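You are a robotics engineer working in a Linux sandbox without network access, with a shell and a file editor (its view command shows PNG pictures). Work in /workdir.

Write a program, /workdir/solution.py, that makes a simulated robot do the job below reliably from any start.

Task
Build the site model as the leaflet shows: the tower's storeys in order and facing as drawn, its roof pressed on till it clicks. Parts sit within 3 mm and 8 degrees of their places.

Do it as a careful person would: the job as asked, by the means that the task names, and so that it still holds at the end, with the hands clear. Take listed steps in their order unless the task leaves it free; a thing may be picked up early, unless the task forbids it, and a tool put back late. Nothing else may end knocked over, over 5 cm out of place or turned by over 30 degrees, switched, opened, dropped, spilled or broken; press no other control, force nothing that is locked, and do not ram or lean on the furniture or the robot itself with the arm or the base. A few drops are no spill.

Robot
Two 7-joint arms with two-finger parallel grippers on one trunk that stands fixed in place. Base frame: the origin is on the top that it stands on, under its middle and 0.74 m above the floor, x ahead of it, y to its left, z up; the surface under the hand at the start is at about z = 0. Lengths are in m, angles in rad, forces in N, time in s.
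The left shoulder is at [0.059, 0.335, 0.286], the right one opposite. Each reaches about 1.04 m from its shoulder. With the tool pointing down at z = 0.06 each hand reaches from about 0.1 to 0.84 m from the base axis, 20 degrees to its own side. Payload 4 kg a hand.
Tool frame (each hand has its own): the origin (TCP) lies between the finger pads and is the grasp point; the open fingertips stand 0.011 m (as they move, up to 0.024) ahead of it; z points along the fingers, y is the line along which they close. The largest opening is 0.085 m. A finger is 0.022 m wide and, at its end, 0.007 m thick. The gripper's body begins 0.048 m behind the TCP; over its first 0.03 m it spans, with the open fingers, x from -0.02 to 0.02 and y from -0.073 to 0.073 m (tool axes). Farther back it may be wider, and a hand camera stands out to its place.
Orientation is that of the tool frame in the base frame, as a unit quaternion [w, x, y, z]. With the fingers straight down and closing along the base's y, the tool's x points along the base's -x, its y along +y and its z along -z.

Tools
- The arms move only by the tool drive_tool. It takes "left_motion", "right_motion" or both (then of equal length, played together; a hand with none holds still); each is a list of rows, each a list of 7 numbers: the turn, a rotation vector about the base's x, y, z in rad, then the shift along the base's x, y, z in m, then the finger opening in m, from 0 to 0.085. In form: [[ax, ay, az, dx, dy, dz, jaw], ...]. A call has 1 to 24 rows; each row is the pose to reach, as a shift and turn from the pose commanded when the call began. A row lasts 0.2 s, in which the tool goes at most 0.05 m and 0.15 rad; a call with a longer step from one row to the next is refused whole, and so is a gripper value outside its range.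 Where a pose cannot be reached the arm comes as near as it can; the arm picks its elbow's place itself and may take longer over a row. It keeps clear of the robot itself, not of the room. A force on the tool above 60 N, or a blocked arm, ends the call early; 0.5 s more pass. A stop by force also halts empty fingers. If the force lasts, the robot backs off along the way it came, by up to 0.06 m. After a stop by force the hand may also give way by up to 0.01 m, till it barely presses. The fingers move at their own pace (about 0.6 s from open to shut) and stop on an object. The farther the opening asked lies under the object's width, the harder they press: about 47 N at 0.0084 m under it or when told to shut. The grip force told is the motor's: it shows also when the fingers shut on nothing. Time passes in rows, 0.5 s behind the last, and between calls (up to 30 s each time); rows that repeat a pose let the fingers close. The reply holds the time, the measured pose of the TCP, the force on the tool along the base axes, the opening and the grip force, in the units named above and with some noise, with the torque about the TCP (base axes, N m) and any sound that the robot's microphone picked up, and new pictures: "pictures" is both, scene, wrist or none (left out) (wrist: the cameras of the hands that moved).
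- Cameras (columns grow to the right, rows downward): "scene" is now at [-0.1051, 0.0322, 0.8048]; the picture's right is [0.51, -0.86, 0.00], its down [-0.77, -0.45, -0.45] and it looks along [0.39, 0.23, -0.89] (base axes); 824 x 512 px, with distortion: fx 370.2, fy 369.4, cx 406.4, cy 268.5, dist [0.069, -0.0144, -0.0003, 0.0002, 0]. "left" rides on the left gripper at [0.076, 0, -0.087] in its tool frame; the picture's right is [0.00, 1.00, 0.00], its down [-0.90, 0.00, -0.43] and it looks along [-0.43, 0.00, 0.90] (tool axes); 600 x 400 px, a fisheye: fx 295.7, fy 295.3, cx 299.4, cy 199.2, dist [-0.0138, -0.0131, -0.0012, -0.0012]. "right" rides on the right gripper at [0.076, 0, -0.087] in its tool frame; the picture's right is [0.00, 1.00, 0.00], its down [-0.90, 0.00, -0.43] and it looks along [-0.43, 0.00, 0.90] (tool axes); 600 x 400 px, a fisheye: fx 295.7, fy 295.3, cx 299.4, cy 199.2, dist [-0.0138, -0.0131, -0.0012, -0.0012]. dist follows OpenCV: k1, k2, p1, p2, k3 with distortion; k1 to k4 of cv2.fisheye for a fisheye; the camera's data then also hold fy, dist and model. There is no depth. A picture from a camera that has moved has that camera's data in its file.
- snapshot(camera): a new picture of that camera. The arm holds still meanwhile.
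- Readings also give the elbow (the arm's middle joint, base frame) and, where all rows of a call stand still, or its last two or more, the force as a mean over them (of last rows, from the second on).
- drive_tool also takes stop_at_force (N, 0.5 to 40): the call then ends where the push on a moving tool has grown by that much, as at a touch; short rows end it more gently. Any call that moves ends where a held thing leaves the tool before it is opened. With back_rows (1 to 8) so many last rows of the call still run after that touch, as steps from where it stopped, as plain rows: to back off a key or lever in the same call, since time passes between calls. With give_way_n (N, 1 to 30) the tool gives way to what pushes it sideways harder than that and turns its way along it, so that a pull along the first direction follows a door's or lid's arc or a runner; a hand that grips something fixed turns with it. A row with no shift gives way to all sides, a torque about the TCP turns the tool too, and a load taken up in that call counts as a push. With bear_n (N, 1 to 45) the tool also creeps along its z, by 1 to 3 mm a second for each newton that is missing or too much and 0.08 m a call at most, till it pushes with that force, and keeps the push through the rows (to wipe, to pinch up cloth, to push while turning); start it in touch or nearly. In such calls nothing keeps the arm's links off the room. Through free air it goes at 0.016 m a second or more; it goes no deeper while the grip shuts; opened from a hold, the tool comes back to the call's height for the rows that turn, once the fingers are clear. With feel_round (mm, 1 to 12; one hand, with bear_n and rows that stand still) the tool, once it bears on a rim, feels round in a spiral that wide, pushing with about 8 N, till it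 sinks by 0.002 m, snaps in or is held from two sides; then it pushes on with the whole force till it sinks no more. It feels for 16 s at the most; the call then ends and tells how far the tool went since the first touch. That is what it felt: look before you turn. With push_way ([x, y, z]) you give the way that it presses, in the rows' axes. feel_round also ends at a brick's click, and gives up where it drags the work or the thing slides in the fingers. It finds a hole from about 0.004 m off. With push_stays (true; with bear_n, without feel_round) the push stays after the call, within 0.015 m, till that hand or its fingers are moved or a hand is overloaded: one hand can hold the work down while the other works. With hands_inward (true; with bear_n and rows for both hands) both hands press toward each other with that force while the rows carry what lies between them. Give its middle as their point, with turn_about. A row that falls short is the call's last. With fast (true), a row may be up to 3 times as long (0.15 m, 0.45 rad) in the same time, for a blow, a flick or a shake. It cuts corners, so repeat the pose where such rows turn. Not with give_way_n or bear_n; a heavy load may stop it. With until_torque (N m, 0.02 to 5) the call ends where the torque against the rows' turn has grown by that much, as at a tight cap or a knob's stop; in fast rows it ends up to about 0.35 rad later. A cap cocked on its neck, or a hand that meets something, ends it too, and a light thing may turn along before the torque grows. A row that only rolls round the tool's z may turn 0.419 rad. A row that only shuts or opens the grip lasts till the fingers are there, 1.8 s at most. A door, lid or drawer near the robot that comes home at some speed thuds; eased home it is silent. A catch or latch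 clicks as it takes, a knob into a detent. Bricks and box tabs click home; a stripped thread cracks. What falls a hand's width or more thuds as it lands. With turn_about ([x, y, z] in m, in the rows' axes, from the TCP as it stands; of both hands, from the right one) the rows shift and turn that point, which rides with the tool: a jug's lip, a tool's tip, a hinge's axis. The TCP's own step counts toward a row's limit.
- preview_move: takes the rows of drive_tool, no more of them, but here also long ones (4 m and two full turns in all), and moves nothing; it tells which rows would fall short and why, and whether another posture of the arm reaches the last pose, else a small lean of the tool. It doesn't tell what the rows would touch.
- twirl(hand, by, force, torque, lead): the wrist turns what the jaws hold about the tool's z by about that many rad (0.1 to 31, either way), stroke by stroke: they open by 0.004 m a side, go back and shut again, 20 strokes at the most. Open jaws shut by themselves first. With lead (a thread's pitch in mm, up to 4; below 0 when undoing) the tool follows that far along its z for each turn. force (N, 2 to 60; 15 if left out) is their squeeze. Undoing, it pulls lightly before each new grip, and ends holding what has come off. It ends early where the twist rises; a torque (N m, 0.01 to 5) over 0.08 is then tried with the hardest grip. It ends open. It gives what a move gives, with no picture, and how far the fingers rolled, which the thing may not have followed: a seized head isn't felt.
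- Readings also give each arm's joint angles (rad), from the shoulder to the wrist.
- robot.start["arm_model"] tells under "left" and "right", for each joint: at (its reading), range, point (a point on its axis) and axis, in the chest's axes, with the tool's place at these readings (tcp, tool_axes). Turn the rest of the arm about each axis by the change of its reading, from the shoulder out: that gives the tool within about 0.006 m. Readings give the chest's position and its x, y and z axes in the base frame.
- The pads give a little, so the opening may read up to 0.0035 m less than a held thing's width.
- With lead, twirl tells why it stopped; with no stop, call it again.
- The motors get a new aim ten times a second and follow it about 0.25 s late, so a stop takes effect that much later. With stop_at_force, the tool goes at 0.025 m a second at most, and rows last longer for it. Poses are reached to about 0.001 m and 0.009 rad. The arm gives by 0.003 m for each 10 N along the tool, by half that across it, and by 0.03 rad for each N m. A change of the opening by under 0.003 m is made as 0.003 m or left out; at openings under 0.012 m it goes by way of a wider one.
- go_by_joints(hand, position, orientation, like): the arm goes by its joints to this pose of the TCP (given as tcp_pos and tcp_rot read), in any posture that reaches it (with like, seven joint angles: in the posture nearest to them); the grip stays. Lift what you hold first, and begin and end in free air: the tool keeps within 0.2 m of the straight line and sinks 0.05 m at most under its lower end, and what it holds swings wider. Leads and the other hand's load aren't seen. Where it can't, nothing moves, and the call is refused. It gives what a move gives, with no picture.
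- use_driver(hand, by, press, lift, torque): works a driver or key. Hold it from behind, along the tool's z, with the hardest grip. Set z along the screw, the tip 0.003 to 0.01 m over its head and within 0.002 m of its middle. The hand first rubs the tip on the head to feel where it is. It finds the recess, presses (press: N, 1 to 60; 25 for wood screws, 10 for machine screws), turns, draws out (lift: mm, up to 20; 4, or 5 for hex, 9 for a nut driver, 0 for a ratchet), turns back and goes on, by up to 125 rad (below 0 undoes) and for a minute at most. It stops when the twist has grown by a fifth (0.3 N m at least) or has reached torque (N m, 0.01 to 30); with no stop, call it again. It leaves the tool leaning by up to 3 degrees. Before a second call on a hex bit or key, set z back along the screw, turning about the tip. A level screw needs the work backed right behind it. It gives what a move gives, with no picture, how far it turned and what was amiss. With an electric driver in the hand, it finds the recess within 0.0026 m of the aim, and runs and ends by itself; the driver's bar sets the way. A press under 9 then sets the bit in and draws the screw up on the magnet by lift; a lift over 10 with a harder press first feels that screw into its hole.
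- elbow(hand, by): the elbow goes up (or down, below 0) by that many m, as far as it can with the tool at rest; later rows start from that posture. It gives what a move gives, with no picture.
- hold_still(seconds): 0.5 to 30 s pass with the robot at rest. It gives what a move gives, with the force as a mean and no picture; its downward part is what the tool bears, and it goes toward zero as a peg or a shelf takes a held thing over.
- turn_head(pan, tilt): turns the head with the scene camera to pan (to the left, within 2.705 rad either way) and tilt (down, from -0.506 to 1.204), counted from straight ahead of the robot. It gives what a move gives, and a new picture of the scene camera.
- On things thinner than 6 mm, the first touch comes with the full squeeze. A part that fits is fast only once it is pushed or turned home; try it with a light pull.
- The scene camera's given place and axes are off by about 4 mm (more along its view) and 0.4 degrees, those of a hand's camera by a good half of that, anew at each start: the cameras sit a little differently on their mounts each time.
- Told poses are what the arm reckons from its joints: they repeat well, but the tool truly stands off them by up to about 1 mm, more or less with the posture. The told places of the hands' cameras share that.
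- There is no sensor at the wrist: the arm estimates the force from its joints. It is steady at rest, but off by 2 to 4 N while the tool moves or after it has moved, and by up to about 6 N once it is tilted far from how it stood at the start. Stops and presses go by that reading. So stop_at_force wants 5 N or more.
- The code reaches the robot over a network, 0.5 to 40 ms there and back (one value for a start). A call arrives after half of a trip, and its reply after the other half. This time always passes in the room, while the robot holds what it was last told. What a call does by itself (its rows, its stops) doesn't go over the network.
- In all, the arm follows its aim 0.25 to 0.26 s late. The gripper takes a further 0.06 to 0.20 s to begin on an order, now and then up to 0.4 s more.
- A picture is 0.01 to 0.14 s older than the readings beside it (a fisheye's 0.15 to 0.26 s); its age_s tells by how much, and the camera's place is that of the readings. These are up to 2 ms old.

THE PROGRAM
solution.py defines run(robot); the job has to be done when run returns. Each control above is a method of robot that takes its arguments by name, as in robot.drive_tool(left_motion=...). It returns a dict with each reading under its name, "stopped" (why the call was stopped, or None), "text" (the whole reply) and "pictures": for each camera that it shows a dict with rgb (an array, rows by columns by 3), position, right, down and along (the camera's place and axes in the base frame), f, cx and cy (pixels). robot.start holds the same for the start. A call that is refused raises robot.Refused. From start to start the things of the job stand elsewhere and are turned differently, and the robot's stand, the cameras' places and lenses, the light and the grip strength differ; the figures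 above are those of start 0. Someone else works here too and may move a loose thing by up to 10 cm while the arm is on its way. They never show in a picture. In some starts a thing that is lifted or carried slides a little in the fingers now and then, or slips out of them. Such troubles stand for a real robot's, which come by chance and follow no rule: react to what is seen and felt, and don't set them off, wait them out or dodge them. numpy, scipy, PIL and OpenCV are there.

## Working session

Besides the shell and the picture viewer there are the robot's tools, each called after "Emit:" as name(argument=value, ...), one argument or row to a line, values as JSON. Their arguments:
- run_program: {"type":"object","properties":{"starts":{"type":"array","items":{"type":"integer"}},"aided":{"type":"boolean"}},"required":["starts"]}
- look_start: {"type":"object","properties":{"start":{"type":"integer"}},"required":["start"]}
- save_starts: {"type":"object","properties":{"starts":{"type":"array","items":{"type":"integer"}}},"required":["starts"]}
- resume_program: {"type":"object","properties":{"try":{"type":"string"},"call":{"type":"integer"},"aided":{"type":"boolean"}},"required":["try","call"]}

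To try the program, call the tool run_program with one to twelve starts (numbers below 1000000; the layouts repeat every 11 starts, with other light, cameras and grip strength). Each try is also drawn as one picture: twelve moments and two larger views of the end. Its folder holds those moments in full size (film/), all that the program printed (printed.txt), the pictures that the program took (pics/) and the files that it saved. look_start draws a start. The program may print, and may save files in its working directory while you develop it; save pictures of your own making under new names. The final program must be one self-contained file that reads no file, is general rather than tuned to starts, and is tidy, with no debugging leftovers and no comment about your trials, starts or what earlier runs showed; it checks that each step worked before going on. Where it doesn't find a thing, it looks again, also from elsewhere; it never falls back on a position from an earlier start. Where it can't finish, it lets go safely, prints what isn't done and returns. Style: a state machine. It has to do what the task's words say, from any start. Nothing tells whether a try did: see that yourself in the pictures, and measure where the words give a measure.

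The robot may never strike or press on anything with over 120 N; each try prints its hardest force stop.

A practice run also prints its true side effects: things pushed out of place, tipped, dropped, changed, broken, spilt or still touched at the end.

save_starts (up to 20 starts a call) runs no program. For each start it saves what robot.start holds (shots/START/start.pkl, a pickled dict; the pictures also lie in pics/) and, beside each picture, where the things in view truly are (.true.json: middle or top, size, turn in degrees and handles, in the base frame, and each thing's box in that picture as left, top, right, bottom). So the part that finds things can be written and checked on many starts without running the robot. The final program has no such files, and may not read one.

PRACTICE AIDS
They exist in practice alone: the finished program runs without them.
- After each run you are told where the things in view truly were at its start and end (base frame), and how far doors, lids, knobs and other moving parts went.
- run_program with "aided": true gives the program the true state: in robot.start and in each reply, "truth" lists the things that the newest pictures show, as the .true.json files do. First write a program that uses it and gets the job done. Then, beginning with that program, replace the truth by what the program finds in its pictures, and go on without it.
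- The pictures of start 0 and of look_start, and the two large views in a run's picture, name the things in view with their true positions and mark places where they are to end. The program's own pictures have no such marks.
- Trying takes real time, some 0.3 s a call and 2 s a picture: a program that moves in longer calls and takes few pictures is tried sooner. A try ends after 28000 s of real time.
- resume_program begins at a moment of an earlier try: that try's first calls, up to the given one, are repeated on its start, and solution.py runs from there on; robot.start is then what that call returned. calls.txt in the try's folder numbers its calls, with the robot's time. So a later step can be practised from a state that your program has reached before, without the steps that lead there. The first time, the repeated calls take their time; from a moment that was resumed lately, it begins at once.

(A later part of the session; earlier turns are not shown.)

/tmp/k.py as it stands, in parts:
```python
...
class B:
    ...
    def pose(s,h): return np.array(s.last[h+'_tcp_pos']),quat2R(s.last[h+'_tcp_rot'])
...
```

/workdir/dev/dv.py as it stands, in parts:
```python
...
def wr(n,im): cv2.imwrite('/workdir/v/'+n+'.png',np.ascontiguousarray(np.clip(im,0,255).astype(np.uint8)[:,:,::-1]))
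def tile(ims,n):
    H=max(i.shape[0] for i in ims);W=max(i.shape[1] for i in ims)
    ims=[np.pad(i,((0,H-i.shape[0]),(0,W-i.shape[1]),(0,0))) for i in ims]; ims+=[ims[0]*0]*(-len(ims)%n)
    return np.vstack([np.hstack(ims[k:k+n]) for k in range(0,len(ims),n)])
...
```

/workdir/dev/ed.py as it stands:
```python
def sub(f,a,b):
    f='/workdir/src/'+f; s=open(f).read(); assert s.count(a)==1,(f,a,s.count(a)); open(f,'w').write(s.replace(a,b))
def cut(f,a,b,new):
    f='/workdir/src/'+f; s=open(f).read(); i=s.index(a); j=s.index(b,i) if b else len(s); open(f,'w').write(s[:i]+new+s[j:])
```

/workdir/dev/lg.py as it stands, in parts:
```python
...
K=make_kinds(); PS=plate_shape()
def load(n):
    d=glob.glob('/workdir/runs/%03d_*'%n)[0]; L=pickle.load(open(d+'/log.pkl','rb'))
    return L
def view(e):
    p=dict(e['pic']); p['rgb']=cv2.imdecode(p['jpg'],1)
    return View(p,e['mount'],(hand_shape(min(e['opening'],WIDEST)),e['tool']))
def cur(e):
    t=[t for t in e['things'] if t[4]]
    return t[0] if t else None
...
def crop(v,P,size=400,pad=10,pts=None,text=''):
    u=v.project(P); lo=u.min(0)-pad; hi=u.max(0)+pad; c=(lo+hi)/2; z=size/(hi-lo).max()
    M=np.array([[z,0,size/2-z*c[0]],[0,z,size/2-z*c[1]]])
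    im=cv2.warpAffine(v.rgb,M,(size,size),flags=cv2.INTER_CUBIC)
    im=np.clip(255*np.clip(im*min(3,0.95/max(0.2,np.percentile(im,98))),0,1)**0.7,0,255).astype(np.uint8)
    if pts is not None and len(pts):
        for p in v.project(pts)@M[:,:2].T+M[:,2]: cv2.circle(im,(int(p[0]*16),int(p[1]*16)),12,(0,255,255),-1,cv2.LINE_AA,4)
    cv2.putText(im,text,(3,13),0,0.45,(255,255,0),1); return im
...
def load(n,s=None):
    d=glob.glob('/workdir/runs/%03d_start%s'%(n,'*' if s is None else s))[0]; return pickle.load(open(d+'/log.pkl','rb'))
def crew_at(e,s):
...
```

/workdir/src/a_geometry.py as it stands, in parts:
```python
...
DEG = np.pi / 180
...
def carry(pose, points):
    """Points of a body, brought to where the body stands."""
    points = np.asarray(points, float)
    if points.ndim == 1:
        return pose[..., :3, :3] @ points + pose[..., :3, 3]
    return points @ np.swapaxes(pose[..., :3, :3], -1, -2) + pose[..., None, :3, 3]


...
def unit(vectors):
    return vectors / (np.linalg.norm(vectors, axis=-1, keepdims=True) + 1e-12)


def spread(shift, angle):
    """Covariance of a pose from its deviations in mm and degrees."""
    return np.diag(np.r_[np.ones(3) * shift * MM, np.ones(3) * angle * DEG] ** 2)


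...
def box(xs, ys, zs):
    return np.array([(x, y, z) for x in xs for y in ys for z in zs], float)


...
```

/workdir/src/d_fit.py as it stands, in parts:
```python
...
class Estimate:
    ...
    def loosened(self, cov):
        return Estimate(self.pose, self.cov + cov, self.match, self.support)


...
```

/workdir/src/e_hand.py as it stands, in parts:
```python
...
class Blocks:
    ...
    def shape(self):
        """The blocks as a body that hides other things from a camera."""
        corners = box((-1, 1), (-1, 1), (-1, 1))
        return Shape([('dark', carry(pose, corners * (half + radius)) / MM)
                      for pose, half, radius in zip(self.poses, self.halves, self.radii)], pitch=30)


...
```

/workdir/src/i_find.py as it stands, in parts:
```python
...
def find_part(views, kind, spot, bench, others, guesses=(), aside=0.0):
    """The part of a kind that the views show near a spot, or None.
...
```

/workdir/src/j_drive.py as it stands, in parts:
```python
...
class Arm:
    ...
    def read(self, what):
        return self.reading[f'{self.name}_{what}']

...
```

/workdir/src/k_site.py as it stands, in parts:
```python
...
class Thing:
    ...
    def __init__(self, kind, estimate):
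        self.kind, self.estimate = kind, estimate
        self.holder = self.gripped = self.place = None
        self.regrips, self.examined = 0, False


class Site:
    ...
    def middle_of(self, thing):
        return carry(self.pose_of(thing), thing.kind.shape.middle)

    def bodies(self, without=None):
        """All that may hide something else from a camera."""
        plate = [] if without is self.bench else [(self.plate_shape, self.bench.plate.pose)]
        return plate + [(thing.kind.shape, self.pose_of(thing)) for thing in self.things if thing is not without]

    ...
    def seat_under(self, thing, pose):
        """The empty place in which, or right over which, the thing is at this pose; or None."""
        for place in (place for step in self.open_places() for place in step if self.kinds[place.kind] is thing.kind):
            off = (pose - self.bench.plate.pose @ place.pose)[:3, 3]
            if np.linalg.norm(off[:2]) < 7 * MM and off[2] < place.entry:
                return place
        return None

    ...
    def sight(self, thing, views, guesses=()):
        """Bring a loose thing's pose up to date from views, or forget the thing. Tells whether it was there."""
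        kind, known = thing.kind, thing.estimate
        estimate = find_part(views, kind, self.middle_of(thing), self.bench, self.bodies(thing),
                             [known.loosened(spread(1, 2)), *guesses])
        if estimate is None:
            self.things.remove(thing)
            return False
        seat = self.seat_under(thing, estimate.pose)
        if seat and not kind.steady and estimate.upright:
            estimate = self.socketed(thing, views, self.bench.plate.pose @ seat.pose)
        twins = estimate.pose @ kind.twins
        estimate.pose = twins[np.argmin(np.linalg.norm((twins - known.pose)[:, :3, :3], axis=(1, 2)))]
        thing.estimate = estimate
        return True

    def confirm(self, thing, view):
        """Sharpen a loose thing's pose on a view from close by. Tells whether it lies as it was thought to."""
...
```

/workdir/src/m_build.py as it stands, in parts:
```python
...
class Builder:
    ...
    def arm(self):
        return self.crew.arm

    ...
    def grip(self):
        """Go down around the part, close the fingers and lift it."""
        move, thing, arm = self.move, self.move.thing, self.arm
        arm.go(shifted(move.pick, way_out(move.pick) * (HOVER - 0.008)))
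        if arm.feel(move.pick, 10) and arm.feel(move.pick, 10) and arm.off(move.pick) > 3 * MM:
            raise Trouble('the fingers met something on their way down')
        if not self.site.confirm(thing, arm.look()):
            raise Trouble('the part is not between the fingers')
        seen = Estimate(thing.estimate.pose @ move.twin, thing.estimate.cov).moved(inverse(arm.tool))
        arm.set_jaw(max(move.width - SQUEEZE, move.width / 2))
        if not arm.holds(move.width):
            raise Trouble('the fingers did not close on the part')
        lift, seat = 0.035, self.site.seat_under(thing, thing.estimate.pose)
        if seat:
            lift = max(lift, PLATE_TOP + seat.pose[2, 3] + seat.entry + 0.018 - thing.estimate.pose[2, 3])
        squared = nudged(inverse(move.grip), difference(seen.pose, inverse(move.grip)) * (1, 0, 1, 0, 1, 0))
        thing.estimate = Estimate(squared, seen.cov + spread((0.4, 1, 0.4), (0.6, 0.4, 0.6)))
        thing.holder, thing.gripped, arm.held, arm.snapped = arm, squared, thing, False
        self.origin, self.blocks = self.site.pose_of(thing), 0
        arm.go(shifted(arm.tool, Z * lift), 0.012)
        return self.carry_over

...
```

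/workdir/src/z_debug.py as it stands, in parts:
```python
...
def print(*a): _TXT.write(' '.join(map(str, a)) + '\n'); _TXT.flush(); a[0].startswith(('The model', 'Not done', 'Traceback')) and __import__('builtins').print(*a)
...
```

Emit:
run_program(
  starts=[187,188,189,190,191,192,195,197],
  aided=true,
)

```text
start 187: the program ran to its end; ended at 666 s after 314 calls; force stops 0; side effects: none; picture: runs/034_start187/film.png
truly, at the start (base frame, m): orange storey block middle [0.454, 0.495, 0.018], turned -25.0 degrees; white storey block middle [0.038, 0.484, 0.011], turned 36.0 degrees; teal storey block middle [0.14, 0.466, 0.011], turned -33.0 degrees; white storey block middle [0.292, 0.484, 0.019], turned 8.0 degrees; blue storey block middle [0.358, 0.645, 0.017], turned -61.0 degrees; market hall middle [0.419, 0.177, 0.027], turned 14.0 degrees; planetarium dome middle [0.181, -0.014, 0.026], turned -174.0 degrees; foot bridge middle [0.414, 0.329, 0.017], turned -85.0 degrees; model tree middle [0.218, 0.095, 0.032], turned -82.0 degrees; model tree middle [0.111, 0.169, 0.024], turned 159.0 degrees; model tree middle [0.158, 0.088, 0.024], turned 121.0 degrees; tower roof middle [0.229, 0.621, 0.025], turned 172.0 degrees; site model leaflet middle [0.602, 0.044, 0.133], turned -88.0 degrees; control board leaflet middle [0.622, 0.525, 0.133], turned -90.0 degrees; site plate middle [0.286, 0.3, 0.077], turned -90.0 degrees; model kit board middle [0.323, 0.3, 0.009], turned -90.0 degrees
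truly, at the end (base frame, m): orange storey block middle [0.455, 0.495, 0.018], turned -25.0 degrees; white storey block middle [0.038, 0.484, 0.011], turned 36.0 degrees; teal storey block middle [0.14, 0.466, 0.011], turned -33.0 degrees; white storey block middle [0.292, 0.484, 0.019], turned 8.0 degrees; blue storey block middle [0.358, 0.645, 0.017], turned -61.0 degrees; market hall middle [0.332, 0.234, 0.048], turned 90.0 degrees; planetarium dome middle [0.243, 0.216, 0.05], turned 150.0 degrees; foot bridge middle [0.241, 0.296, 0.048], turned -90.0 degrees; model tree middle [0.325, 0.075, 0.025], turned -85.0 degrees; model tree middle [0.281, 0.26, 0.053], turned -172.0 degrees; model tree middle [0.23, 0.4, 0.053], turned -50.0 degrees; tower roof middle [0.229, 0.621, 0.025], turned 172.0 degrees
Not done: tree, orange storey, white storey, teal storey, white storey, blue storey, roof

start 188: the program ran to its end; ended at 919 s after 525 calls; force stops 0; side effects: none; picture: runs/034_start188/film.png
truly, at the start (base frame, m): orange storey block middle [0.446, 0.342, 0.019], turned 109.0 degrees; white storey block middle [0.191, 0.508, 0.018], turned -79.0 degrees; teal storey block middle [0.07, 0.437, 0.011], turned -29.0 degrees; white storey block middle [0.369, 0.511, 0.019], turned 45.0 degrees; blue storey block middle [0.273, 0.623, 0.019], turned 136.0 degrees; market hall middle [0.471, 0.235, 0.023], turned -12.0 degrees; planetarium dome middle [0.42, -0.044, 0.026], turned -154.0 degrees; foot bridge middle [0.457, 0.11, 0.015], turned -37.0 degrees; model tree middle [0.236, 0.034, 0.032], turned -139.0 degrees; model tree middle [0.115, 0.259, 0.024], turned 105.0 degrees; model tree middle [0.153, 0.178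, 0.024], turned 4.0 degrees; tower roof middle [0.436, 0.639, 0.023], turned 133.0 degrees; control board leaflet middle [0.622, 0.525, 0.133], turned -90.0 degrees; site model leaflet middle [0.622, 0.075, 0.133], turned -90.0 degrees; site plate middle [0.286, 0.3, 0.077], turned -90.0 degrees; model kit board middle [0.323, 0.3, 0.009], turned -90.0 degrees
truly, at the end (base frame, m): orange storey block middle [0.306, 0.358, 0.04], turned 91.0 degrees; white storey block middle [0.306, 0.348, 0.106], turned -89.0 degrees; teal storey block middle [0.306, 0.369, 0.084], turned 91.0 degrees; white storey block middle [0.306, 0.347, 0.062], turned -89.0 degrees; blue storey block middle [0.307, 0.37, 0.128], turned 90.0 degrees; market hall middle [0.331, 0.235, 0.048], turned 91.0 degrees; planetarium dome middle [0.242, 0.217, 0.05], turned 91.0 degrees; foot bridge middle [0.24, 0.297, 0.048], turned 91.0 degrees; model tree middle [0.281, 0.261, 0.053], turned -4.0 degrees; model tree middle [0.229, 0.359, 0.053], turned 108.0 degrees; model tree middle [0.228, 0.4, 0.053], turned -164.0 degrees; tower roof middle [0.307, 0.358, 0.157], turned -89.0 degrees
The model is built.

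start 189: the program ran to its end; ended at 763 s after 456 calls; force stops 0; side effects: none; picture: runs/034_start189/film.png
truly, at the start (base frame, m): orange storey block middle [0.329, -0.168, 0.019], turned -90.0 degrees; white storey block middle [0.23, -0.145, 0.019], turned -47.0 degrees; teal storey block middle [0.01, -0.168, 0.011], turned 127.0 degrees; white storey block middle [0.406, -0.159, 0.017], turned 71.0 degrees; blue storey block middle [0.374, -0.035, 0.019], turned -90.0 degrees; market hall middle [0.376, -0.316, 0.027], turned 3.0 degrees; planetarium dome middle [0.356, -0.636, 0.029], turned -162.0 degrees; foot bridge middle [0.387, -0.392, 0.017], turned 28.0 degrees; model tree middle [0.062, -0.494, 0.024], turned 102.0 degrees; model tree middle [0.17, -0.589, 0.032], turned 141.0 degrees; model tree middle [-0.02, -0.429, 0.024], turned 134.0 degrees; tower roof middle [0.183, -0.002, 0.021], turned -94.0 degrees; site model leaflet middle [0.559, -0.599, 0.133], turned -86.0 degrees; control board leaflet middle [0.572, -0.125, 0.133], turned -90.0 degrees; model kit board middle [0.273, -0.35, 0.009], turned -90.0 degrees; site plate middle [0.236, -0.35, 0.077], turned -90.0 degrees
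truly, at the end (base frame, m): orange storey block middle [0.258, -0.293, 0.04], turned -90.0 degrees; white storey block middle [0.258, -0.305, 0.062], turned -91.0 degrees; teal storey block middle [0.258, -0.282, 0.084], turned 90.0 degrees; white storey block middle [0.258, -0.305, 0.106], turned -90.0 degrees; blue storey block middle [0.258, -0.283, 0.128], turned 90.0 degrees; market hall middle [0.282, -0.417, 0.048], turned -90.0 degrees; planetarium dome middle [0.193, -0.435, 0.05], turned 120.0 degrees; foot bridge middle [0.191, -0.355, 0.048], turned 90.0 degrees; model tree middle [0.18, -0.292, 0.053], turned -93.0 degrees; model tree middle [0.18, -0.25, 0.053], turned -45.0 degrees; model tree middle [0.231, -0.39, 0.053], turned -106.0 degrees; tower roof middle [0.258, -0.293, 0.157], turned -90.0 degrees; drop off tray middle [0.458, 0.27, 0.03], turned -90.0 degrees
The model is built.

start 190: the program ran to its end; ended at 742 s after 423 calls; force stops 0; side effects: none; picture: runs/034_start190/film.png
truly, at the start (base frame, m): orange storey block middle [0.466, -0.235, 0.016], turned 94.0 degrees; white storey block middle [0.247, -0.12, 0.019], turned 61.0 degrees; teal storey block middle [0.073, -0.155, 0.011], turned 89.0 degrees; white storey block middle [0.477, -0.317, 0.011], turned 78.0 degrees; blue storey block middle [0.202, 0.038, 0.017], turned 79.0 degrees; market hall middle [0.459, -0.421, 0.025], turned -139.0 degrees; planetarium dome middle [0.182, -0.639, 0.025], turned -158.0 degrees; foot bridge middle [0.349, -0.497, 0.017], turned -74.0 degrees; model tree middle [0.074, -0.407, 0.024], turned 118.0 degrees; model tree middle [0.118, -0.218, 0.024], turned 131.0 degrees; model tree middle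 [0.248, -0.474, 0.032], turned 157.0 degrees; tower roof middle [0.421, -0.018, 0.025], turned -120.0 degrees; control board leaflet middle [0.622, -0.075, 0.133], turned -90.0 degrees; site model leaflet middle [0.624, -0.519, 0.133], turned -90.0 degrees; site plate middle [0.286, -0.3, 0.077], turned -90.0 degrees; model kit board middle [0.323, -0.3, 0.009], turned -90.0 degrees
truly, at the end (base frame, m): orange storey block middle [0.308, -0.243, 0.04], turned -90.0 degrees; white storey block middle [0.308, -0.254, 0.062], turned -90.0 degrees; teal storey block middle [0.308, -0.232, 0.084], turned 90.0 degrees; white storey block middle [0.308, -0.254, 0.106], turned -90.0 degrees; blue storey block middle [0.308, -0.232, 0.128], turned 90.0 degrees; market hall middle [0.332, -0.366, 0.048], turned 90.0 degrees; planetarium dome middle [0.243, -0.385, 0.05], turned 120.0 degrees; foot bridge middle [0.241, -0.304, 0.048], turned -90.0 degrees; model tree middle [0.23, -0.2, 0.053], turned -117.0 degrees; model tree middle [0.282, -0.34, 0.053], turned 164.0 degrees; model tree middle [0.231, -0.242, 0.053], turned -158.0 degrees; tower roof middle [0.308, -0.243, 0.157], turned -90.0 degrees
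The model is built.

start 191: the program ran to its end; ended at 738 s after 417 calls; force stops 0; side effects: none; picture: runs/034_start191/film.png
truly, at the start (base frame, m): orange storey block middle [0.422, -0.05, 0.019], turned -33.0 degrees; white storey block middle [0.04, -0.117, 0.011], turned -36.0 degrees; teal storey block middle [0.251, -0.006, 0.019], turned 107.0 degrees; white storey block middle [0.44, -0.128, 0.019], turned 2.0 degrees; blue storey block middle [0.463, 0.041, 0.017], turned 126.0 degrees; market hall middle [0.46, -0.269, 0.025], turned 139.0 degrees; planetarium dome middle [0.369, -0.495, 0.029], turned -19.0 degrees; foot bridge middle [0.452, -0.406, 0.016], turned 1.0 degrees; model tree middle [0.118, -0.444, 0.024], turned -146.0 degrees; model tree middle [0.153, -0.24, 0.024], turned -130.0 degrees; model tree middle [0.251, -0.471, 0.032], turned 13.0 degrees; tower roof middle [0.412, 0.14, 0.022], turned 178.0 degrees; site model leaflet middle [0.622, -0.425, 0.133], turned -90.0 degrees; control board leaflet middle [0.622, 0.025, 0.133], turned -90.0 degrees; site plate middle [0.286, -0.2, 0.077], turned -90.0 degrees; collect tray middle [0.508, -0.82, 0.03], turned -90.0 degrees
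truly, at the end (base frame, m): orange storey block middle [0.308, -0.143, 0.04], turned 90.0 degrees; white storey block middle [0.308, -0.154, 0.106], turned -90.0 degrees; teal storey block middle [0.308, -0.133, 0.084], turned 90.0 degrees; white storey block middle [0.308, -0.155, 0.062], turned -90.0 degrees; blue storey block middle [0.308, -0.132, 0.128], turned 90.0 degrees; market hall middle [0.332, -0.266, 0.048], turned -90.0 degrees; planetarium dome middle [0.243, -0.285, 0.05], turned -30.0 degrees; foot bridge middle [0.241, -0.204, 0.048], turned -90.0 degrees; model tree middle [0.231, -0.1, 0.053], turned -164.0 degrees; model tree middle [0.23, -0.142, 0.053], turned -94.0 degrees; model tree middle [0.281, -0.24, 0.053], turned 49.0 degrees; tower roof middle [0.308, -0.143, 0.157], turned -89.0 degrees
The model is built.

start 192: the program ran to its end; ended at 501 s after 298 calls; force stops 0; side effects: none; picture: runs/034_start192/film.png
truly, at the start (base frame, m): orange storey block middle [0.457, 0.38, 0.018], turned 124.0 degrees; white storey block middle [0.125, 0.468, 0.011], turned -71.0 degrees; teal storey block middle [0.264, 0.583, 0.019], turned -154.0 degrees; white storey block middle [0.342, 0.473, 0.019], turned -136.0 degrees; blue storey block middle [0.434, 0.538, 0.019], turned 44.0 degrees; market hall middle [0.417, 0.181, 0.027], turned -100.0 degrees; planetarium dome middle [0.254, -0.046, 0.026], turned -96.0 degrees; foot bridge middle [0.431, 0.085, 0.017], turned 126.0 degrees; model tree middle [0.233, 0.035, 0.032], turned 153.0 degrees; model tree middle [0.125, 0.259, 0.024], turned 124.0 degrees; model tree middle [0.166, 0.201, 0.024], turned -96.0 degrees; tower roof middle [0.38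, 0.637, 0.024], turned 115.0 degrees; site model leaflet middle [0.585, 0.081, 0.133], turned -90.0 degrees; control board leaflet middle [0.622, 0.525, 0.133], turned -90.0 degrees; site plate middle [0.286, 0.3, 0.077], turned -90.0 degrees; model kit board middle [0.323, 0.3, 0.009], turned -90.0 degrees
truly, at the end (base frame, m): orange storey block middle [0.307, 0.357, 0.04], turned -90.0 degrees; white storey block middle [0.308, 0.346, 0.106], turned -90.0 degrees; teal storey block middle [0.308, 0.368, 0.084], turned 90.0 degrees; white storey block middle [0.307, 0.346, 0.062], turned -90.0 degrees; blue storey block middle [0.308, 0.368, 0.128], turned 90.0 degrees; market hall middle [0.332, 0.234, 0.048], turned -90.0 degrees; planetarium dome middle [0.243, 0.215, 0.05], turned -180.0 degrees; foot bridge middle [0.241, 0.295, 0.048], turned 90.0 degrees; model tree middle [0.229, 0.4, 0.053], turned 32.0 degrees; model tree middle [0.282, 0.26, 0.053], turned 169.0 degrees; model tree middle [0.229, 0.358, 0.053], turned 179.0 degrees; tower roof middle [0.308, 0.357, 0.157], turned -90.0 degrees
The model is built.

start 195: the program ran to its end; ended at 749 s after 417 calls; force stops 0; side effects: none; picture: runs/034_start195/film.png
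truly, at the start (base frame, m): orange storey block middle [0.43, -0.103, 0.019], turned -92.0 degrees; white storey block middle [0.044, -0.187, 0.011], turned 14.0 degrees; teal storey block middle [0.238, -0.057, 0.019], turned -88.0 degrees; white storey block middle [0.466, -0.175, 0.016], turned -13.0 degrees; blue storey block middle [0.323, -0.049, 0.019], turned 71.0 degrees; market hall middle [0.478, -0.372, 0.019], turned 88.0 degrees; planetarium dome middle [0.354, -0.622, 0.029], turned -109.0 degrees; foot bridge middle [0.414, -0.46, 0.017], turned -156.0 degrees; model tree middle [0.14, -0.312, 0.024], turned -12.0 degrees; model tree middle [0.201, -0.493, 0.032], turned 177.0 degrees; model tree middle [0.277, -0.575, 0.032], turned 73.0 degrees; tower roof middle [0.406, 0.01, 0.025], turned 107.0 degrees; site model leaflet middle [0.618, -0.557, 0.133], turned -89.0 degrees; control board leaflet middle [0.622, -0.075, 0.133], turned -90.0 degrees; model kit board middle [0.323, -0.3, 0.009], turned -90.0 degrees; site plate middle [0.286, -0.3, 0.077], turned -90.0 degrees
truly, at the end (base frame, m): orange storey block middle [0.31, -0.243, 0.04], turned 89.0 degrees; white storey block middle [0.309, -0.254, 0.106], turned -90.0 degrees; teal storey block middle [0.31, -0.232, 0.084], turned 90.0 degrees; white storey block middle [0.309, -0.254, 0.062], turned -90.0 degrees; blue storey block middle [0.309, -0.232, 0.128], turned 90.0 degrees; market hall middle [0.332, -0.367, 0.048], turned 90.0 degrees; planetarium dome middle [0.243, -0.384, 0.05], turned -151.0 degrees; foot bridge middle [0.242, -0.304, 0.048], turned 89.0 degrees; model tree middle [0.231, -0.2, 0.053], turned 31.0 degrees; model tree middle [0.282, -0.34, 0.053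], turned -136.0 degrees; model tree middle [0.231, -0.242, 0.053], turned 63.0 degrees; tower roof middle [0.309, -0.243, 0.157], turned 90.0 degrees
The model is built.

start 197: the program ran to its end; ended at 570 s after 334 calls; force stops 0; side effects: none; picture: runs/034_start197/film.png
truly, at the start (base frame, m): orange storey block middle [0.371, -0.177, 0.019], turned -149.0 degrees; white storey block middle [0.089, -0.189, 0.011], turned 123.0 degrees; teal storey block middle [0.036, -0.115, 0.011], turned -179.0 degrees; white storey block middle [0.384, -0.28, 0.019], turned -65.0 degrees; blue storey block middle [0.222, -0.036, 0.019], turned 27.0 degrees; market hall middle [0.262, -0.548, 0.027], turned 124.0 degrees; planetarium dome middle [0.235, -0.693, 0.026], turned 17.0 degrees; foot bridge middle [0.406, -0.544, 0.015], turned -9.0 degrees; model tree middle [0.107, -0.262, 0.024], turned 100.0 degrees; model tree middle [0.196, -0.552, 0.032], turned -135.0 degrees; model tree middle [0.212, -0.624, 0.032], turned 170.0 degrees; tower roof middle [0.317, -0.028, 0.025], turned -123.0 degrees; site model leaflet middle [0.556, -0.581, 0.133], turned -90.0 degrees; control board leaflet middle [0.572, -0.125, 0.133], turned -90.0 degrees; model kit board middle [0.273, -0.35, 0.009], turned -90.0 degrees; site plate middle [0.236, -0.35, 0.077], turned -90.0 degrees
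truly, at the end (base frame, m): orange storey block middle [0.258, -0.293, 0.04], turned 90.0 degrees; white storey block middle [0.258, -0.304, 0.106], turned -90.0 degrees; teal storey block middle [0.258, -0.283, 0.084], turned 90.0 degrees; white storey block middle [0.258, -0.305, 0.062], turned -90.0 degrees; blue storey block middle [0.258, -0.282, 0.128], turned 90.0 degrees; market hall middle [0.282, -0.416, 0.048], turned 90.0 degrees; planetarium dome middle [0.193, -0.435, 0.05], turned -90.0 degrees; foot bridge middle [0.191, -0.354, 0.048], turned 90.0 degrees; model tree middle [0.231, -0.391, 0.053], turned 90.0 degrees; model tree middle [0.18, -0.293, 0.053], turned -133.0 degrees; model tree middle [0.18, -0.251, 0.053], turned -128.0 degrees; tower roof middle [0.258, -0.293, 0.157], turned -90.0 degrees; drop off tray middle [0.458, 0.27, 0.03], turned -90.0 degrees
The model is built.
```

```bash
cd /workdir && grep -n "FORCED" runs/034_start187/debug.txt; awk '/FORCED SLIP of green/{f=1} f' runs/034_start187/debug.txt | grep -v elbow | cut -c1-210 | head -90; for s in 188 189 190 191 192 195 197; do echo == $s $(grep -c FORCED runs/034_start$s/debug.txt); done
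```

```text
19:FORCED SLIP of yellow at [353. 221. 107.]
67:FORCED SLIP of green at [231. 361. 107.]
FORCED SLIP of green at [231. 361. 107.]
carry_over: forced
[271.7] recover (cpu 0.8) lacking []
[281.4] choose (cpu 8.7) >>> green right cost 1.3 w24 tilt 15 direct at [158.  89.  24.] up 1.00
[281.4] reach (cpu 0.6) m0.97 c0.71 q [1.5 0.7 0.1 1.6 0.1 1.  0.6]
    #39 confirm True [-0.01  0.23 -0.02 -0.3  -0.58 -0.07] m0.90 c0.63
[297.0] grip (cpu 0.2) opening 23.9 force 28
[303.4] carry_over (cpu 0.3)  q [ 1.3  1.2  0.3  0.6 -0.5  1.3 -2.2]
    feel 6: True [ 0.33  0.55  0.06 -0.09  0.19  0.08] F [0.8, -2.3, -0.8]
    #42 in place green: True off [ 0.22  0.08 -0.41 -0.17  0.11  0.01] m0.82 s25
[324.2] choose (cpu 5.8) >>> green right cost 0.9 w24 tilt 22 direct at [111. 170.  24.] up 1.00
[324.2] reach (cpu 0.5) m0.87 c0.61 q [ 1.2  0.7  0.   1.8 -0.6  0.7 -1.3]
    #44 confirm True [-0.04  0.09  0.12 -0.02  0.36  0.75] m0.74 c0.51
[333.4] grip (cpu 0.2) opening 23.5 force 24
[340.3] carry_over (cpu 0.1)  q [ 1.   1.1  0.   0.7 -0.3  1.5 -1. ]
    feel 6: True [-0.45  0.38 -0.22  0.22 -0.32  0.02] F [0.7, -1.8, -0.6]
    #47 in place green: True off [-0.14  0.05  0.21 -0.94  2.5  -0.09] m0.78 s25
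[352.4] choose (cpu 2.6) 
[352.4] examine (cpu 0.0) green [120. 374.  11.] up 0.28 m0.82
[352.4] choose (cpu 2.5) >>> green left cost 7.1 w24 tilt -37 STAGE [0.33 0.08 0.01] at [120. 374.  11.] up 0.28
[352.4] reach (cpu 1.7) m0.69 c0.52 q [-0.7  0.6 -0.1  2.4  0.   0.8 -0. ]
[370.4] choose (cpu 2.7) >>> green left cost 6.6 w24 tilt -37 STAGE [0.33 0.08 0.01] at [119. 373.  11.] up 0.19
[370.4] reach (cpu 0.6) m0.76 c0.48 q [-0.8  0.6 -0.   2.4 -0.   0.9  0. ]
[375.1] choose (cpu 2.5) >>> green left cost 7.5 w24 tilt -45 STAGE [0.33 0.08 0.01] at [117. 372.  11.] up 0.01
[375.1] reach (cpu 0.6) m0.71 c0.49 q [-0.8  0.7 -0.   2.3 -0.   0.9 -0. ]
    #51 confirm True [ 0.23 -0.05  0.03  0.8  -0.87  0.31] m0.45 c-0.01
[379.1] grip (cpu 0.1) opening 23.1 force 24
[386.2] carry_over (cpu 0.4)  q [ 1.3  0.9  0.1  1.8  0.5  1.1 -2.7]
    SLID inhand [ -7.81  -0.11  -8.32  -0.08 -22.24  -0.11] m0.71 SLID
    feel 6: False [ 0.66  0.04 -4.38  0.05 -0.06 -0.07] F [0.3, -1.2, 0.0]
[394.6] set_down (cpu 0.5) 
[401.6] choose (cpu 2.3) >>> green left cost 3.7 w24 tilt 52 direct at [325.  76.  18.] up 0.29
[401.6] reach (cpu 0.7) m0.61 c0.69 q [ 1.1  0.6 -0.   2.   0.5  0.8 -2.3]
[407.1] choose (cpu 3.1) >>> green left cost 2.5 w24 tilt 37 direct at [323.  74.  32.] up 1.00
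[407.1] reach (cpu 0.6) m0.70 c0.66 q [-0.   0.7 -0.5  1.9 -0.3  0.9 -0.9]
[414.2] choose (cpu 2.1) >>> green left cost 3.6 w24 tilt 52 direct at [317.  70.  18.] up 0.34
[414.2] reach (cpu 0.3) m0.71 c0.77 q [ 0.1  0.7 -0.7  2.   0.2  0.8  1.8]
[426.1] choose (cpu 3.0) >>> green left cost 2.6 w24 tilt 37 direct at [318.  69.  32.] up 1.00
[426.1] reach (cpu 0.7) m0.63 c0.79 q [1.5 0.7 0.4 1.9 0.3 1.  0.8]
[434.7] choose (cpu 5.2) >>> green left cost 6.8 w24 tilt 45 direct at [325.  77.  20.] up -0.01
[434.7] reach (cpu 0.6) m0.76 c0.88 q [ 1.8  0.9  0.7  1.9  0.2  0.9 -2.2]
[450.4] choose (cpu 2.1) >>> green left cost 3.6 w24 tilt 52 direct at [326.  77.  19.] up 0.32
[450.4] reach (cpu 0.3) m0.70 c0.66 q [ 1.2  0.5  0.1  2.1  0.5  0.6 -2.3]
[456.9] choose (cpu 2.9) >>> green left cost 2.5 w24 tilt 37 direct at [323.  75.  32.] up 1.00
[456.9] reach (cpu 0.6) m0.65 c0.68 q [ 0.   0.7 -0.4  1.9 -0.5  0.9 -0.8]
[463.4] choose (cpu 0.9) >>> green left cost 3.2 w24 tilt 52 direct at [318.  69.  20.] up 0.40
[463.4] reach (cpu 0.3) m0.68 c0.80 q [ 0.2  0.6 -0.5  2.   0.   0.6  1.7]
[474.2] choose (cpu 2.6) >>> green left cost 2.5 w24 tilt 37 direct at [318.  68.  32.] up 1.00
[474.2] reach (cpu 0.6) m0.67 c0.79 q [1.3 0.7 0.1 1.8 0.5 1.1 0.6]
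[481.4] choose (cpu 5.3) >>> green left cost 6.4 w24 tilt 45 direct at [324.  76.  21.] up -0.02
[481.4] reach (cpu 0.7) m0.75 c0.87 q [ 1.8  0.9  0.7  1.9  0.2  0.9 -2.2]
[495.6] choose (cpu 0.9) >>> green left cost 3.2 w24 tilt 52 direct at [326.  77.  19.] up 0.31
[495.6] reach (cpu 0.3) m0.70 c0.65 q [ 1.1  0.5  0.   2.   0.5  0.7 -2.3]
[501.1] choose (cpu 2.9) >>> green left cost 2.5 w24 tilt 37 direct at [323.  75.  32.] up 1.00
[501.1] reach (cpu 0.6) m0.69 c0.64 q [ 0.   0.7 -0.4  1.9 -0.3  0.9 -0.8]
[507.7] choose (cpu 0.9) >>> green left cost 3.3 w24 tilt 52 direct at [318.  71.  19.] up 0.39
[507.7] reach (cpu 0.7) m0.80 c0.87 q [ 0.2  0.6 -0.6  2.   0.1  0.7  1.9]
[518.8] choose (cpu 2.2) >>> green left cost 3.9 w24 tilt 52 direct at [326.  76.  19.] up 0.33
[518.8] reach (cpu 0.3) m0.69 c0.68 q [ 1.6  0.6  0.8  2.1 -0.2  0.6 -1.5]
[532.1] choose (cpu 2.7) >>> green left cost 2.5 w24 tilt 37 direct at [324.  75.  32.] up 1.00
[532.1] reach (cpu 0.6) m0.64 c0.69 q [ 0.2  0.7 -0.1  1.9 -0.5  1.  -0.6]
[540.1] choose (cpu 2.0) >>> green left cost 4.8 w24 tilt 60 direct at [313.  69.  16.] up 0.37
[540.1] reach (cpu 0.6) m0.76 c0.84 q [ 0.5  0.5 -0.2  2.  -0.1  0.7  2.2]
[554.2] choose (cpu 5.1) >>> green left cost 6.9 w24 tilt 45 direct at [327.  77.  20.] up -0.01
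[554.2] reach (cpu 0.6) m0.82 c0.86 q [ 1.8  0.9  0.7  2.   0.3  0.8 -2.2]
[570.4] choose (cpu 1.9) >>> green left cost 3.6 w24 tilt 52 direct at [326.  77.  19.] up 0.32
[570.4] reach (cpu 0.5) m0.64 c0.67 q [ 1.2  0.6  0.2  2.   0.3  0.8 -2. ]
[576.3] choose (cpu 2.6) >>> green left cost 2.5 w24 tilt 37 direct at [324.  74.  31.] up 1.00
[576.3] reach (cpu 0.6) m0.65 c0.71 q [ 0.2  0.7 -0.2  1.9 -0.5  1.  -0.7]
[582.5] choose (cpu 0.9) >>> green left cost 3.2 w24 tilt 52 direct at [318.  69.  20.] up 0.40
[582.5] reach (cpu 0.3) m0.69 c0.77 q [ 0.1  0.6 -0.6  2.   0.1  0.6  1.6]
[591.9] choose (cpu 2.8) >>> green left cost 2.5 w24 tilt 37 direct at [318.  68.  32.] up 1.00
[591.9] reach (cpu 0.6) m0.65 c0.76 q [1.5 0.7 0.4 1.9 0.4 1.  0.8]
[599.9] choose (cpu 4.8) >>> green left cost 6.5 w24 tilt 37 direct at [325.  77.  20.] up 0.00
[599.9] reach (cpu 0.4) m0.79 c0.85 q [ 1.7  0.9  0.5  1.8  0.4  1.  -2.5]
[615.3] choose (cpu 2.3) >>> green left cost 5.9 w24 tilt 45 direct at [326.  77.  20.] up 0.01
[615.3] reach (cpu 0.6) m0.77 c0.88 q [ 1.4  0.8  0.1  1.9  0.7  1.  -2.6]
[620.7] choose (cpu 0.8) >>> green left cost 3.1 w24 tilt 52 direct at [326.  76.  19.] up 0.36
[620.7] reach (cpu 0.3) m0.67 c0.69 q [ 1.   0.5 -0.1  2.1  0.5  0.7 -2.2]
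[624.2] choose (cpu 2.8) >>> green left cost 2.5 w24 tilt 37 direct at [325.  75.  32.] up 1.00
[624.2] reach (cpu 0.6) m0.53 c0.56 q [-0.1  0.7 -0.5  1.9 -0.3  0.9 -0.9]
[630.4] choose (cpu 2.1) >>> green left cost 3.7 w24 tilt 52 direct at [317.  71.  19.] up 0.28
[630.4] reach (cpu 0.6) m0.83 c0.86 q [ 0.1  0.7 -0.6  1.8  0.1  0.9  2.1]
[643.2] choose (cpu 1.9) >>> green left cost 4.3 w24 tilt 52 direct at [327.  77.  19.] up 0.29
[643.2] reach (cpu 0.6) m0.62 c0.64 q [ 1.5  0.6  0.7  2.  -0.   0.7 -1.7]
[656.8] give_up (cpu 0.0) 
[656.8] retreat (cpu 0.1) 
Not done: tree, orange storey, white storey, teal storey, white storey, blue storey, roof
[666.2] report (cpu 0.0) 
== 188 3
== 189 5
== 190 4
== 191 2
== 192 1
== 195 1
== 197 2
```

```bash
cd /workdir && grep -n -A14 "^def tree_shape" src/b_kit.py; sed -n 70,119p src/f_parts.py; cat > dev/t1.py <<'E'
exec(open('/workdir/dev/lg.py').read())
L=load(34,187)
ims=[]
P=np.array([.325,.075,.025])+box((-.025,.025),(-.025,.025),(0,))
for i in range(52,64):
    e=L[i]; v=view(e)
    c=np.array([.325,.075,.025]) if i>52 else carry(cur(e)[1],K['tree'].shape.middle)
    ims.append(crop(v,c+box((-.025,.025),(-.025,.025),(0,)),300,text='%d %s slant %d'%(i,e['state'],np.degrees(np.arccos(unit(v.eye-c)[2])))))
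wr('a',tile(ims,4))
print([t for t in L[58]['truth'] if 'tree' in str(t)])
E
python3 dev/t1.py
```

```text
138:def tree_shape():
139-    trunk = [(2.3, 0), (2.85, 0.8), (2.85, 18.4)]
140-    crown = [(4, 18.4), (11.75, 24.1), (11.75, 35.6), (7.8, 44.1), (1.8, 48)]
141-    return Shape([('brown', lathe(trunk, sides=24)), ('green', lathe(crown, sides=24))], pitch=1.2)
142-
143-
144-ROOF_TOP = 15
145-
146-
147-def roof_shape():
148-    return Shape([('red', box((-17, 17), (-15, 15), (0, ROOF_TOP))),
149-                  ('white', lathe([(1.8, ROOF_TOP), (1, 34)], sides=12))], pitch=1.5)
150-
151-
152-# Places on the plate, in mm from the middle of its top; x runs along the river.
        'bridge': Kind('pink', bridge_shape(), Blocks.of((-35, 35), (-9, 9), (0, 17)),
                       [(Y, 0, 18, 24, 1, 15), (X, 0, 70, 8, 0, 9)], 2, [Y, -Z]),
        'tree': Kind('green', tree_shape(),
                     Blocks.of((-12, 12), (-12, 12), (17, 48), 11) + Blocks.of((-3, 3), (-3, 3), (0, 20), 1),
                     [(Y, 0, 24, 0, 24, 35), (Y, 0, 6, 0, 1, 8)], 24, [X, (1, 0, 0.37)], least_view=48, steady=False),
        'orange storey': storey('orange', 58, 0, False), 'white storey': storey('white'),
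        'teal storey': storey('teal'), 'blue storey': storey('blue'),
        'roof': Kind('red', roof_shape(),
                     Blocks.of((-17, 17), (-15, 15), (0, 15)) + Blocks.of((-2, 2), (-2, 2), (15, 34)),
                     [(Y, 0, 30, 16, 1, 14), (X, 0, 34, 14, 1, 14)], 2, [X, Y, (19, 0, -16), (0, 19, -14)])}


class Place:
    """Where a part belongs on the plate, and how far above that (entry, mm) it first meets its seat.

    Below the height inside, it has surely passed the rim. The roof stays proud of its place till it is pressed.
    """

    FLOOR = 1.0

    def __init__(self, kind, at, z, bearing, entry, hole=0.0):
        axes = turn(Z * bearing * DEG)
        self.kind, self.entry, self.inside = kind, entry * MM, max(entry - 5, 0.6 * entry) * MM
        self.proud = 2 * MM * (kind == 'roof')
        self.pose = frame((np.r_[at, z + self.FLOOR] - axes @ X * hole) * MM, axes)


def leaflet_steps():
    """The leaflet's steps in order; the places within one step may be filled in any order."""
    tower = [('orange storey', 90, 0), ('white storey', -90, -11.05), ('teal storey', 90, -11.05),
             ('white storey', -90, -11.05), ('blue storey', 90, -11.05), ('roof', 90, 0)]
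    return ([[Place('hall', HALL_SEAT, 0, 90, SEAT_TOP)], [Place('dome', DOME_RING, 0, 0, SEAT_TOP)],
             [Place('bridge', np.mean(ABUTMENTS, 0), ABUTMENT_TOP, 90, PEG_TOP - ABUTMENT_TOP)],
             [Place('tree', at, -0.5, 0, SOCKET_TOP + 0.5) for at in SOCKETS]]
            + [[Place(kind, CORE, 22 * level, bearing, CORE_TOP - 22 * level, hole)]
               for level, (kind, bearing, hole) in enumerate(tower)])


def plate_blocks():
    """The plate with all that is fixed on it, in its own frame."""
    def stud(at, half_x, half_y, top):
        return Blocks.of((at[0] - half_x, at[0] + half_x), (at[1] - half_y, at[1] + half_y), (-5, top))

    blocks = (Blocks.of((-80, 80), (-120, 120), (-PLATE_SIZE[2], 0)) + stud(CORE, 7, 9, CORE_TOP)
              + stud(HALL_SEAT, 21.5, 32.5, SEAT_TOP) + stud(DOME_RING, 28, 28, SEAT_TOP))
    for at in SOCKETS:
        blocks += stud(at, 7, 7, SOCKET_TOP)
    for at in ABUTMENTS:
        blocks += stud(at, 9, 6, ABUTMENT_TOP) + stud(at, 2.5, 2.5, PEG_TOP)
    return blocks
[{'name': 'model tree', 'centre': [0.325, 0.075, 0.025], 'size': [0.024, 0.024, 0.048], 'yaw': -85.0, 'tilt': 130, 'foot_top_z': [-0.003, 0.053]}, {'name': 'model tree', 'centre': [0.281, 0.26, 0.053], 'size': [0.024, 0.024, 0.048], 'yaw': -172.0, 'tilt': 0, 'foot_top_z': [0.029, 0.077]}, {'name': 'model tree', 'centre': [0.23, 0.4, 0.053], 'size': [0.024, 0.024, 0.048], 'yaw': -50.0, 'tilt': 0, 'foot_top_z': [0.029, 0.077]}]
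```

View /workdir/v/a.png

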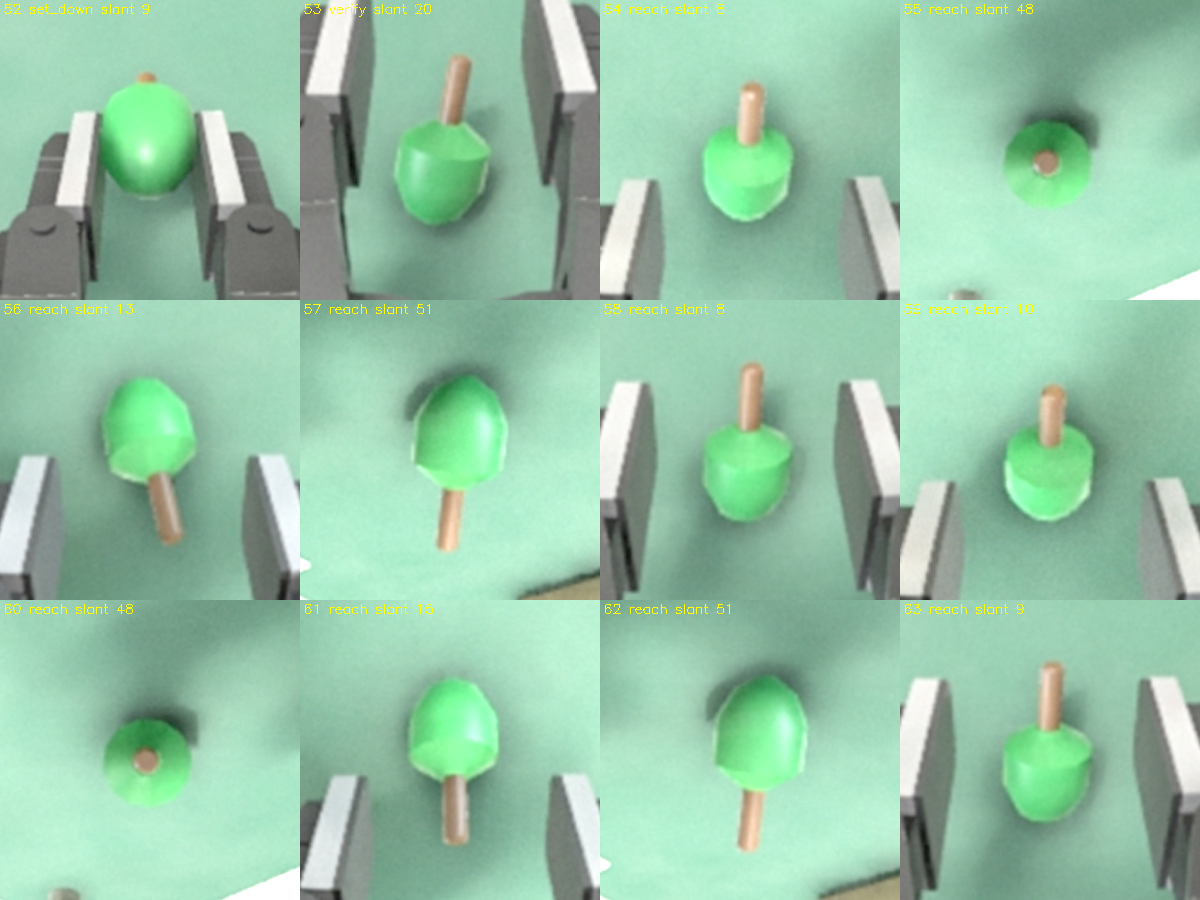

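```bash
cd /workdir && python3 - <<'E'
exec(open('dev/ed.py').read())
sub('f_parts.py','''24, [X, (1, 0, 0.37)], least_view=48, steady=False),''','''24,
                     [(1, 0, rise) for rise in (0, 0.37, -0.45, -0.85, -1.5)], least_view=48, steady=False),''')
cut('k_site.py','''        """Bring a loose thing's pose up to date from views''','''        seat = self.seat_under(thing, estimate.pose)''','''        """Bring a loose thing's pose up to date from views, or forget the thing. Tells whether it was there.

        One picture can be read in two ways: if the thing seems tipped otherwise now, the last views have a say, too.
        """
        kind, known = thing.kind, thing.estimate
        clues = kind, self.middle_of(thing), self.bench, self.bodies(thing), [known.loosened(spread(1, 2)), *guesses]
        estimate = find_part(views, *clues)
        if estimate is None:
            self.things.remove(thing)
            return False
        if thing.views and estimate.pose[:3, 2] @ known.pose[:3, 2] < np.cos(12 * DEG):
            joint = find_part(views + thing.views, *clues)
            if joint and joint.match > estimate.match - 0.12:
                estimate = joint
        thing.views = (views + thing.views)[:2]
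''')
sub('k_site.py','''        self.regrips, self.examined = 0, False
''','''        self.regrips, self.examined, self.views = 0, False, []
''')
sub('m_build.py','''        thing.holder, thing.gripped, arm.held, arm.snapped = arm, squared, thing, False
''','''        thing.holder, thing.gripped, thing.views, arm.held, arm.snapped = arm, squared, [], thing, False
''')
E
cat > dev/t2.py <<'E'
exec(open('/workdir/dev/lg.py').read())
L=load(34,187)
def show(i,t,S): 
    e=t.estimate; print(i,(S.middle_of(t)*1e3).round(),'tilt %d yaw %d m%.2f c%.2f'%(np.degrees(np.arccos(e.pose[2,2])),np.degrees(np.arctan2(e.pose[1,2],e.pose[0,2])),e.match,e.colour),'%.1f s'%(time.process_time()-t0))
for rng in (range(48,52),range(53,64),range(55,60),range(60,64)):
    C=crew_at(L[rng[0]],187); S=C.site
    t=[t for t in S.things if t.name=='tree' and not t.place][0]
    if rng[0]==53: t.estimate.pose=L[54]['things'][[x[4] for x in L[54]['things']].index(True)][1]
    print([(x['centre'],x['tilt']) for x in L[rng[0]]['truth'] if 'tree' in x['name'] and x['tilt']])
    for i in rng:
        t0=time.process_time(); S.sight(t,[view(L[i])]); show(i,t,S)
E
python3 dev/t2.py; python3 dev/topple.py 33:176 1 tree;  python3 dev/topple.py 33:185 2 tree
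```

```text
[([0.119, 0.373, 0.012], 90)]
48 [119. 373.  11.] tilt 78 yaw 45 m0.69 c0.52 0.5 s
49 [118. 373.  11.] tilt 81 yaw 43 m0.76 c0.52 0.4 s
50 [118. 373.  11.] tilt 82 yaw 43 m0.74 c0.51 0.4 s
51 [118. 373.  11.] tilt 82 yaw 43 m0.74 c0.51 0.5 s
[([0.325, 0.075, 0.025], 130)]
53 [325.  76.  18.] tilt 74 yaw -129 m0.83 c0.82 0.1 s
54 [325.  75.  26.] tilt 130 yaw -134 m0.79 c0.80 1.4 s
55 [326.  77.  27.] tilt 131 yaw -133 m0.79 c0.93 0.2 s
56 [325.  76.  27.] tilt 130 yaw -134 m0.87 c0.85 0.1 s
57 [324.  74.  27.] tilt 130 yaw -134 m0.83 c0.78 0.2 s
58 [325.  75.  27.] tilt 130 yaw -134 m0.85 c0.89 0.1 s
59 [325.  76.  27.] tilt 130 yaw -133 m0.90 c0.77 0.1 s
60 [326.  78.  27.] tilt 131 yaw -133 m0.78 c0.91 0.2 s
61 [324.  76.  27.] tilt 130 yaw -133 m0.77 c0.83 0.1 s
62 [324.  75.  27.] tilt 130 yaw -134 m0.86 c0.79 0.2 s
63 [324.  75.  27.] tilt 130 yaw -133 m0.85 c0.88 0.1 s
[([0.325, 0.075, 0.025], 130)]
55 [325.  76.  24.] tilt 118 yaw -136 m0.61 c0.80 0.6 s
56 [326.  77.  24.] tilt 119 yaw -135 m0.76 c0.83 0.1 s
57 [325.  77.  24.] tilt 120 yaw -134 m0.81 c0.79 0.2 s
58 [325.  76.  25.] tilt 122 yaw -134 m0.72 c0.87 0.2 s
59 [325.  76.  25.] tilt 123 yaw -134 m0.73 c0.77 0.1 s
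[([0.325, 0.075, 0.025], 130)]
60 [326.  78.  27.] tilt 131 yaw -133 m0.80 c0.90 0.6 s
61 [324.  76.  27.] tilt 130 yaw -133 m0.78 c0.83 0.1 s
62 [324.  75.  27.] tilt 130 yaw -134 m0.86 c0.78 0.2 s
63 [324.  75.  27.] tilt 130 yaw -134 m0.85 c0.88 0.1 s
tree 1:l11>l4 1:l5>l1 2:l3 2:l2 3:r11>l1 3:l11>l4 4:l12>l4 4:l11>l4 5:l12>l4 5:l11>l4
tree 1:r6>l1 1:r6 2:l3 2:l4 3:r13>r5 3:r13>r5 4:r13>r5 4:l12>r5 5:r15>r5 5:l13>r5
```

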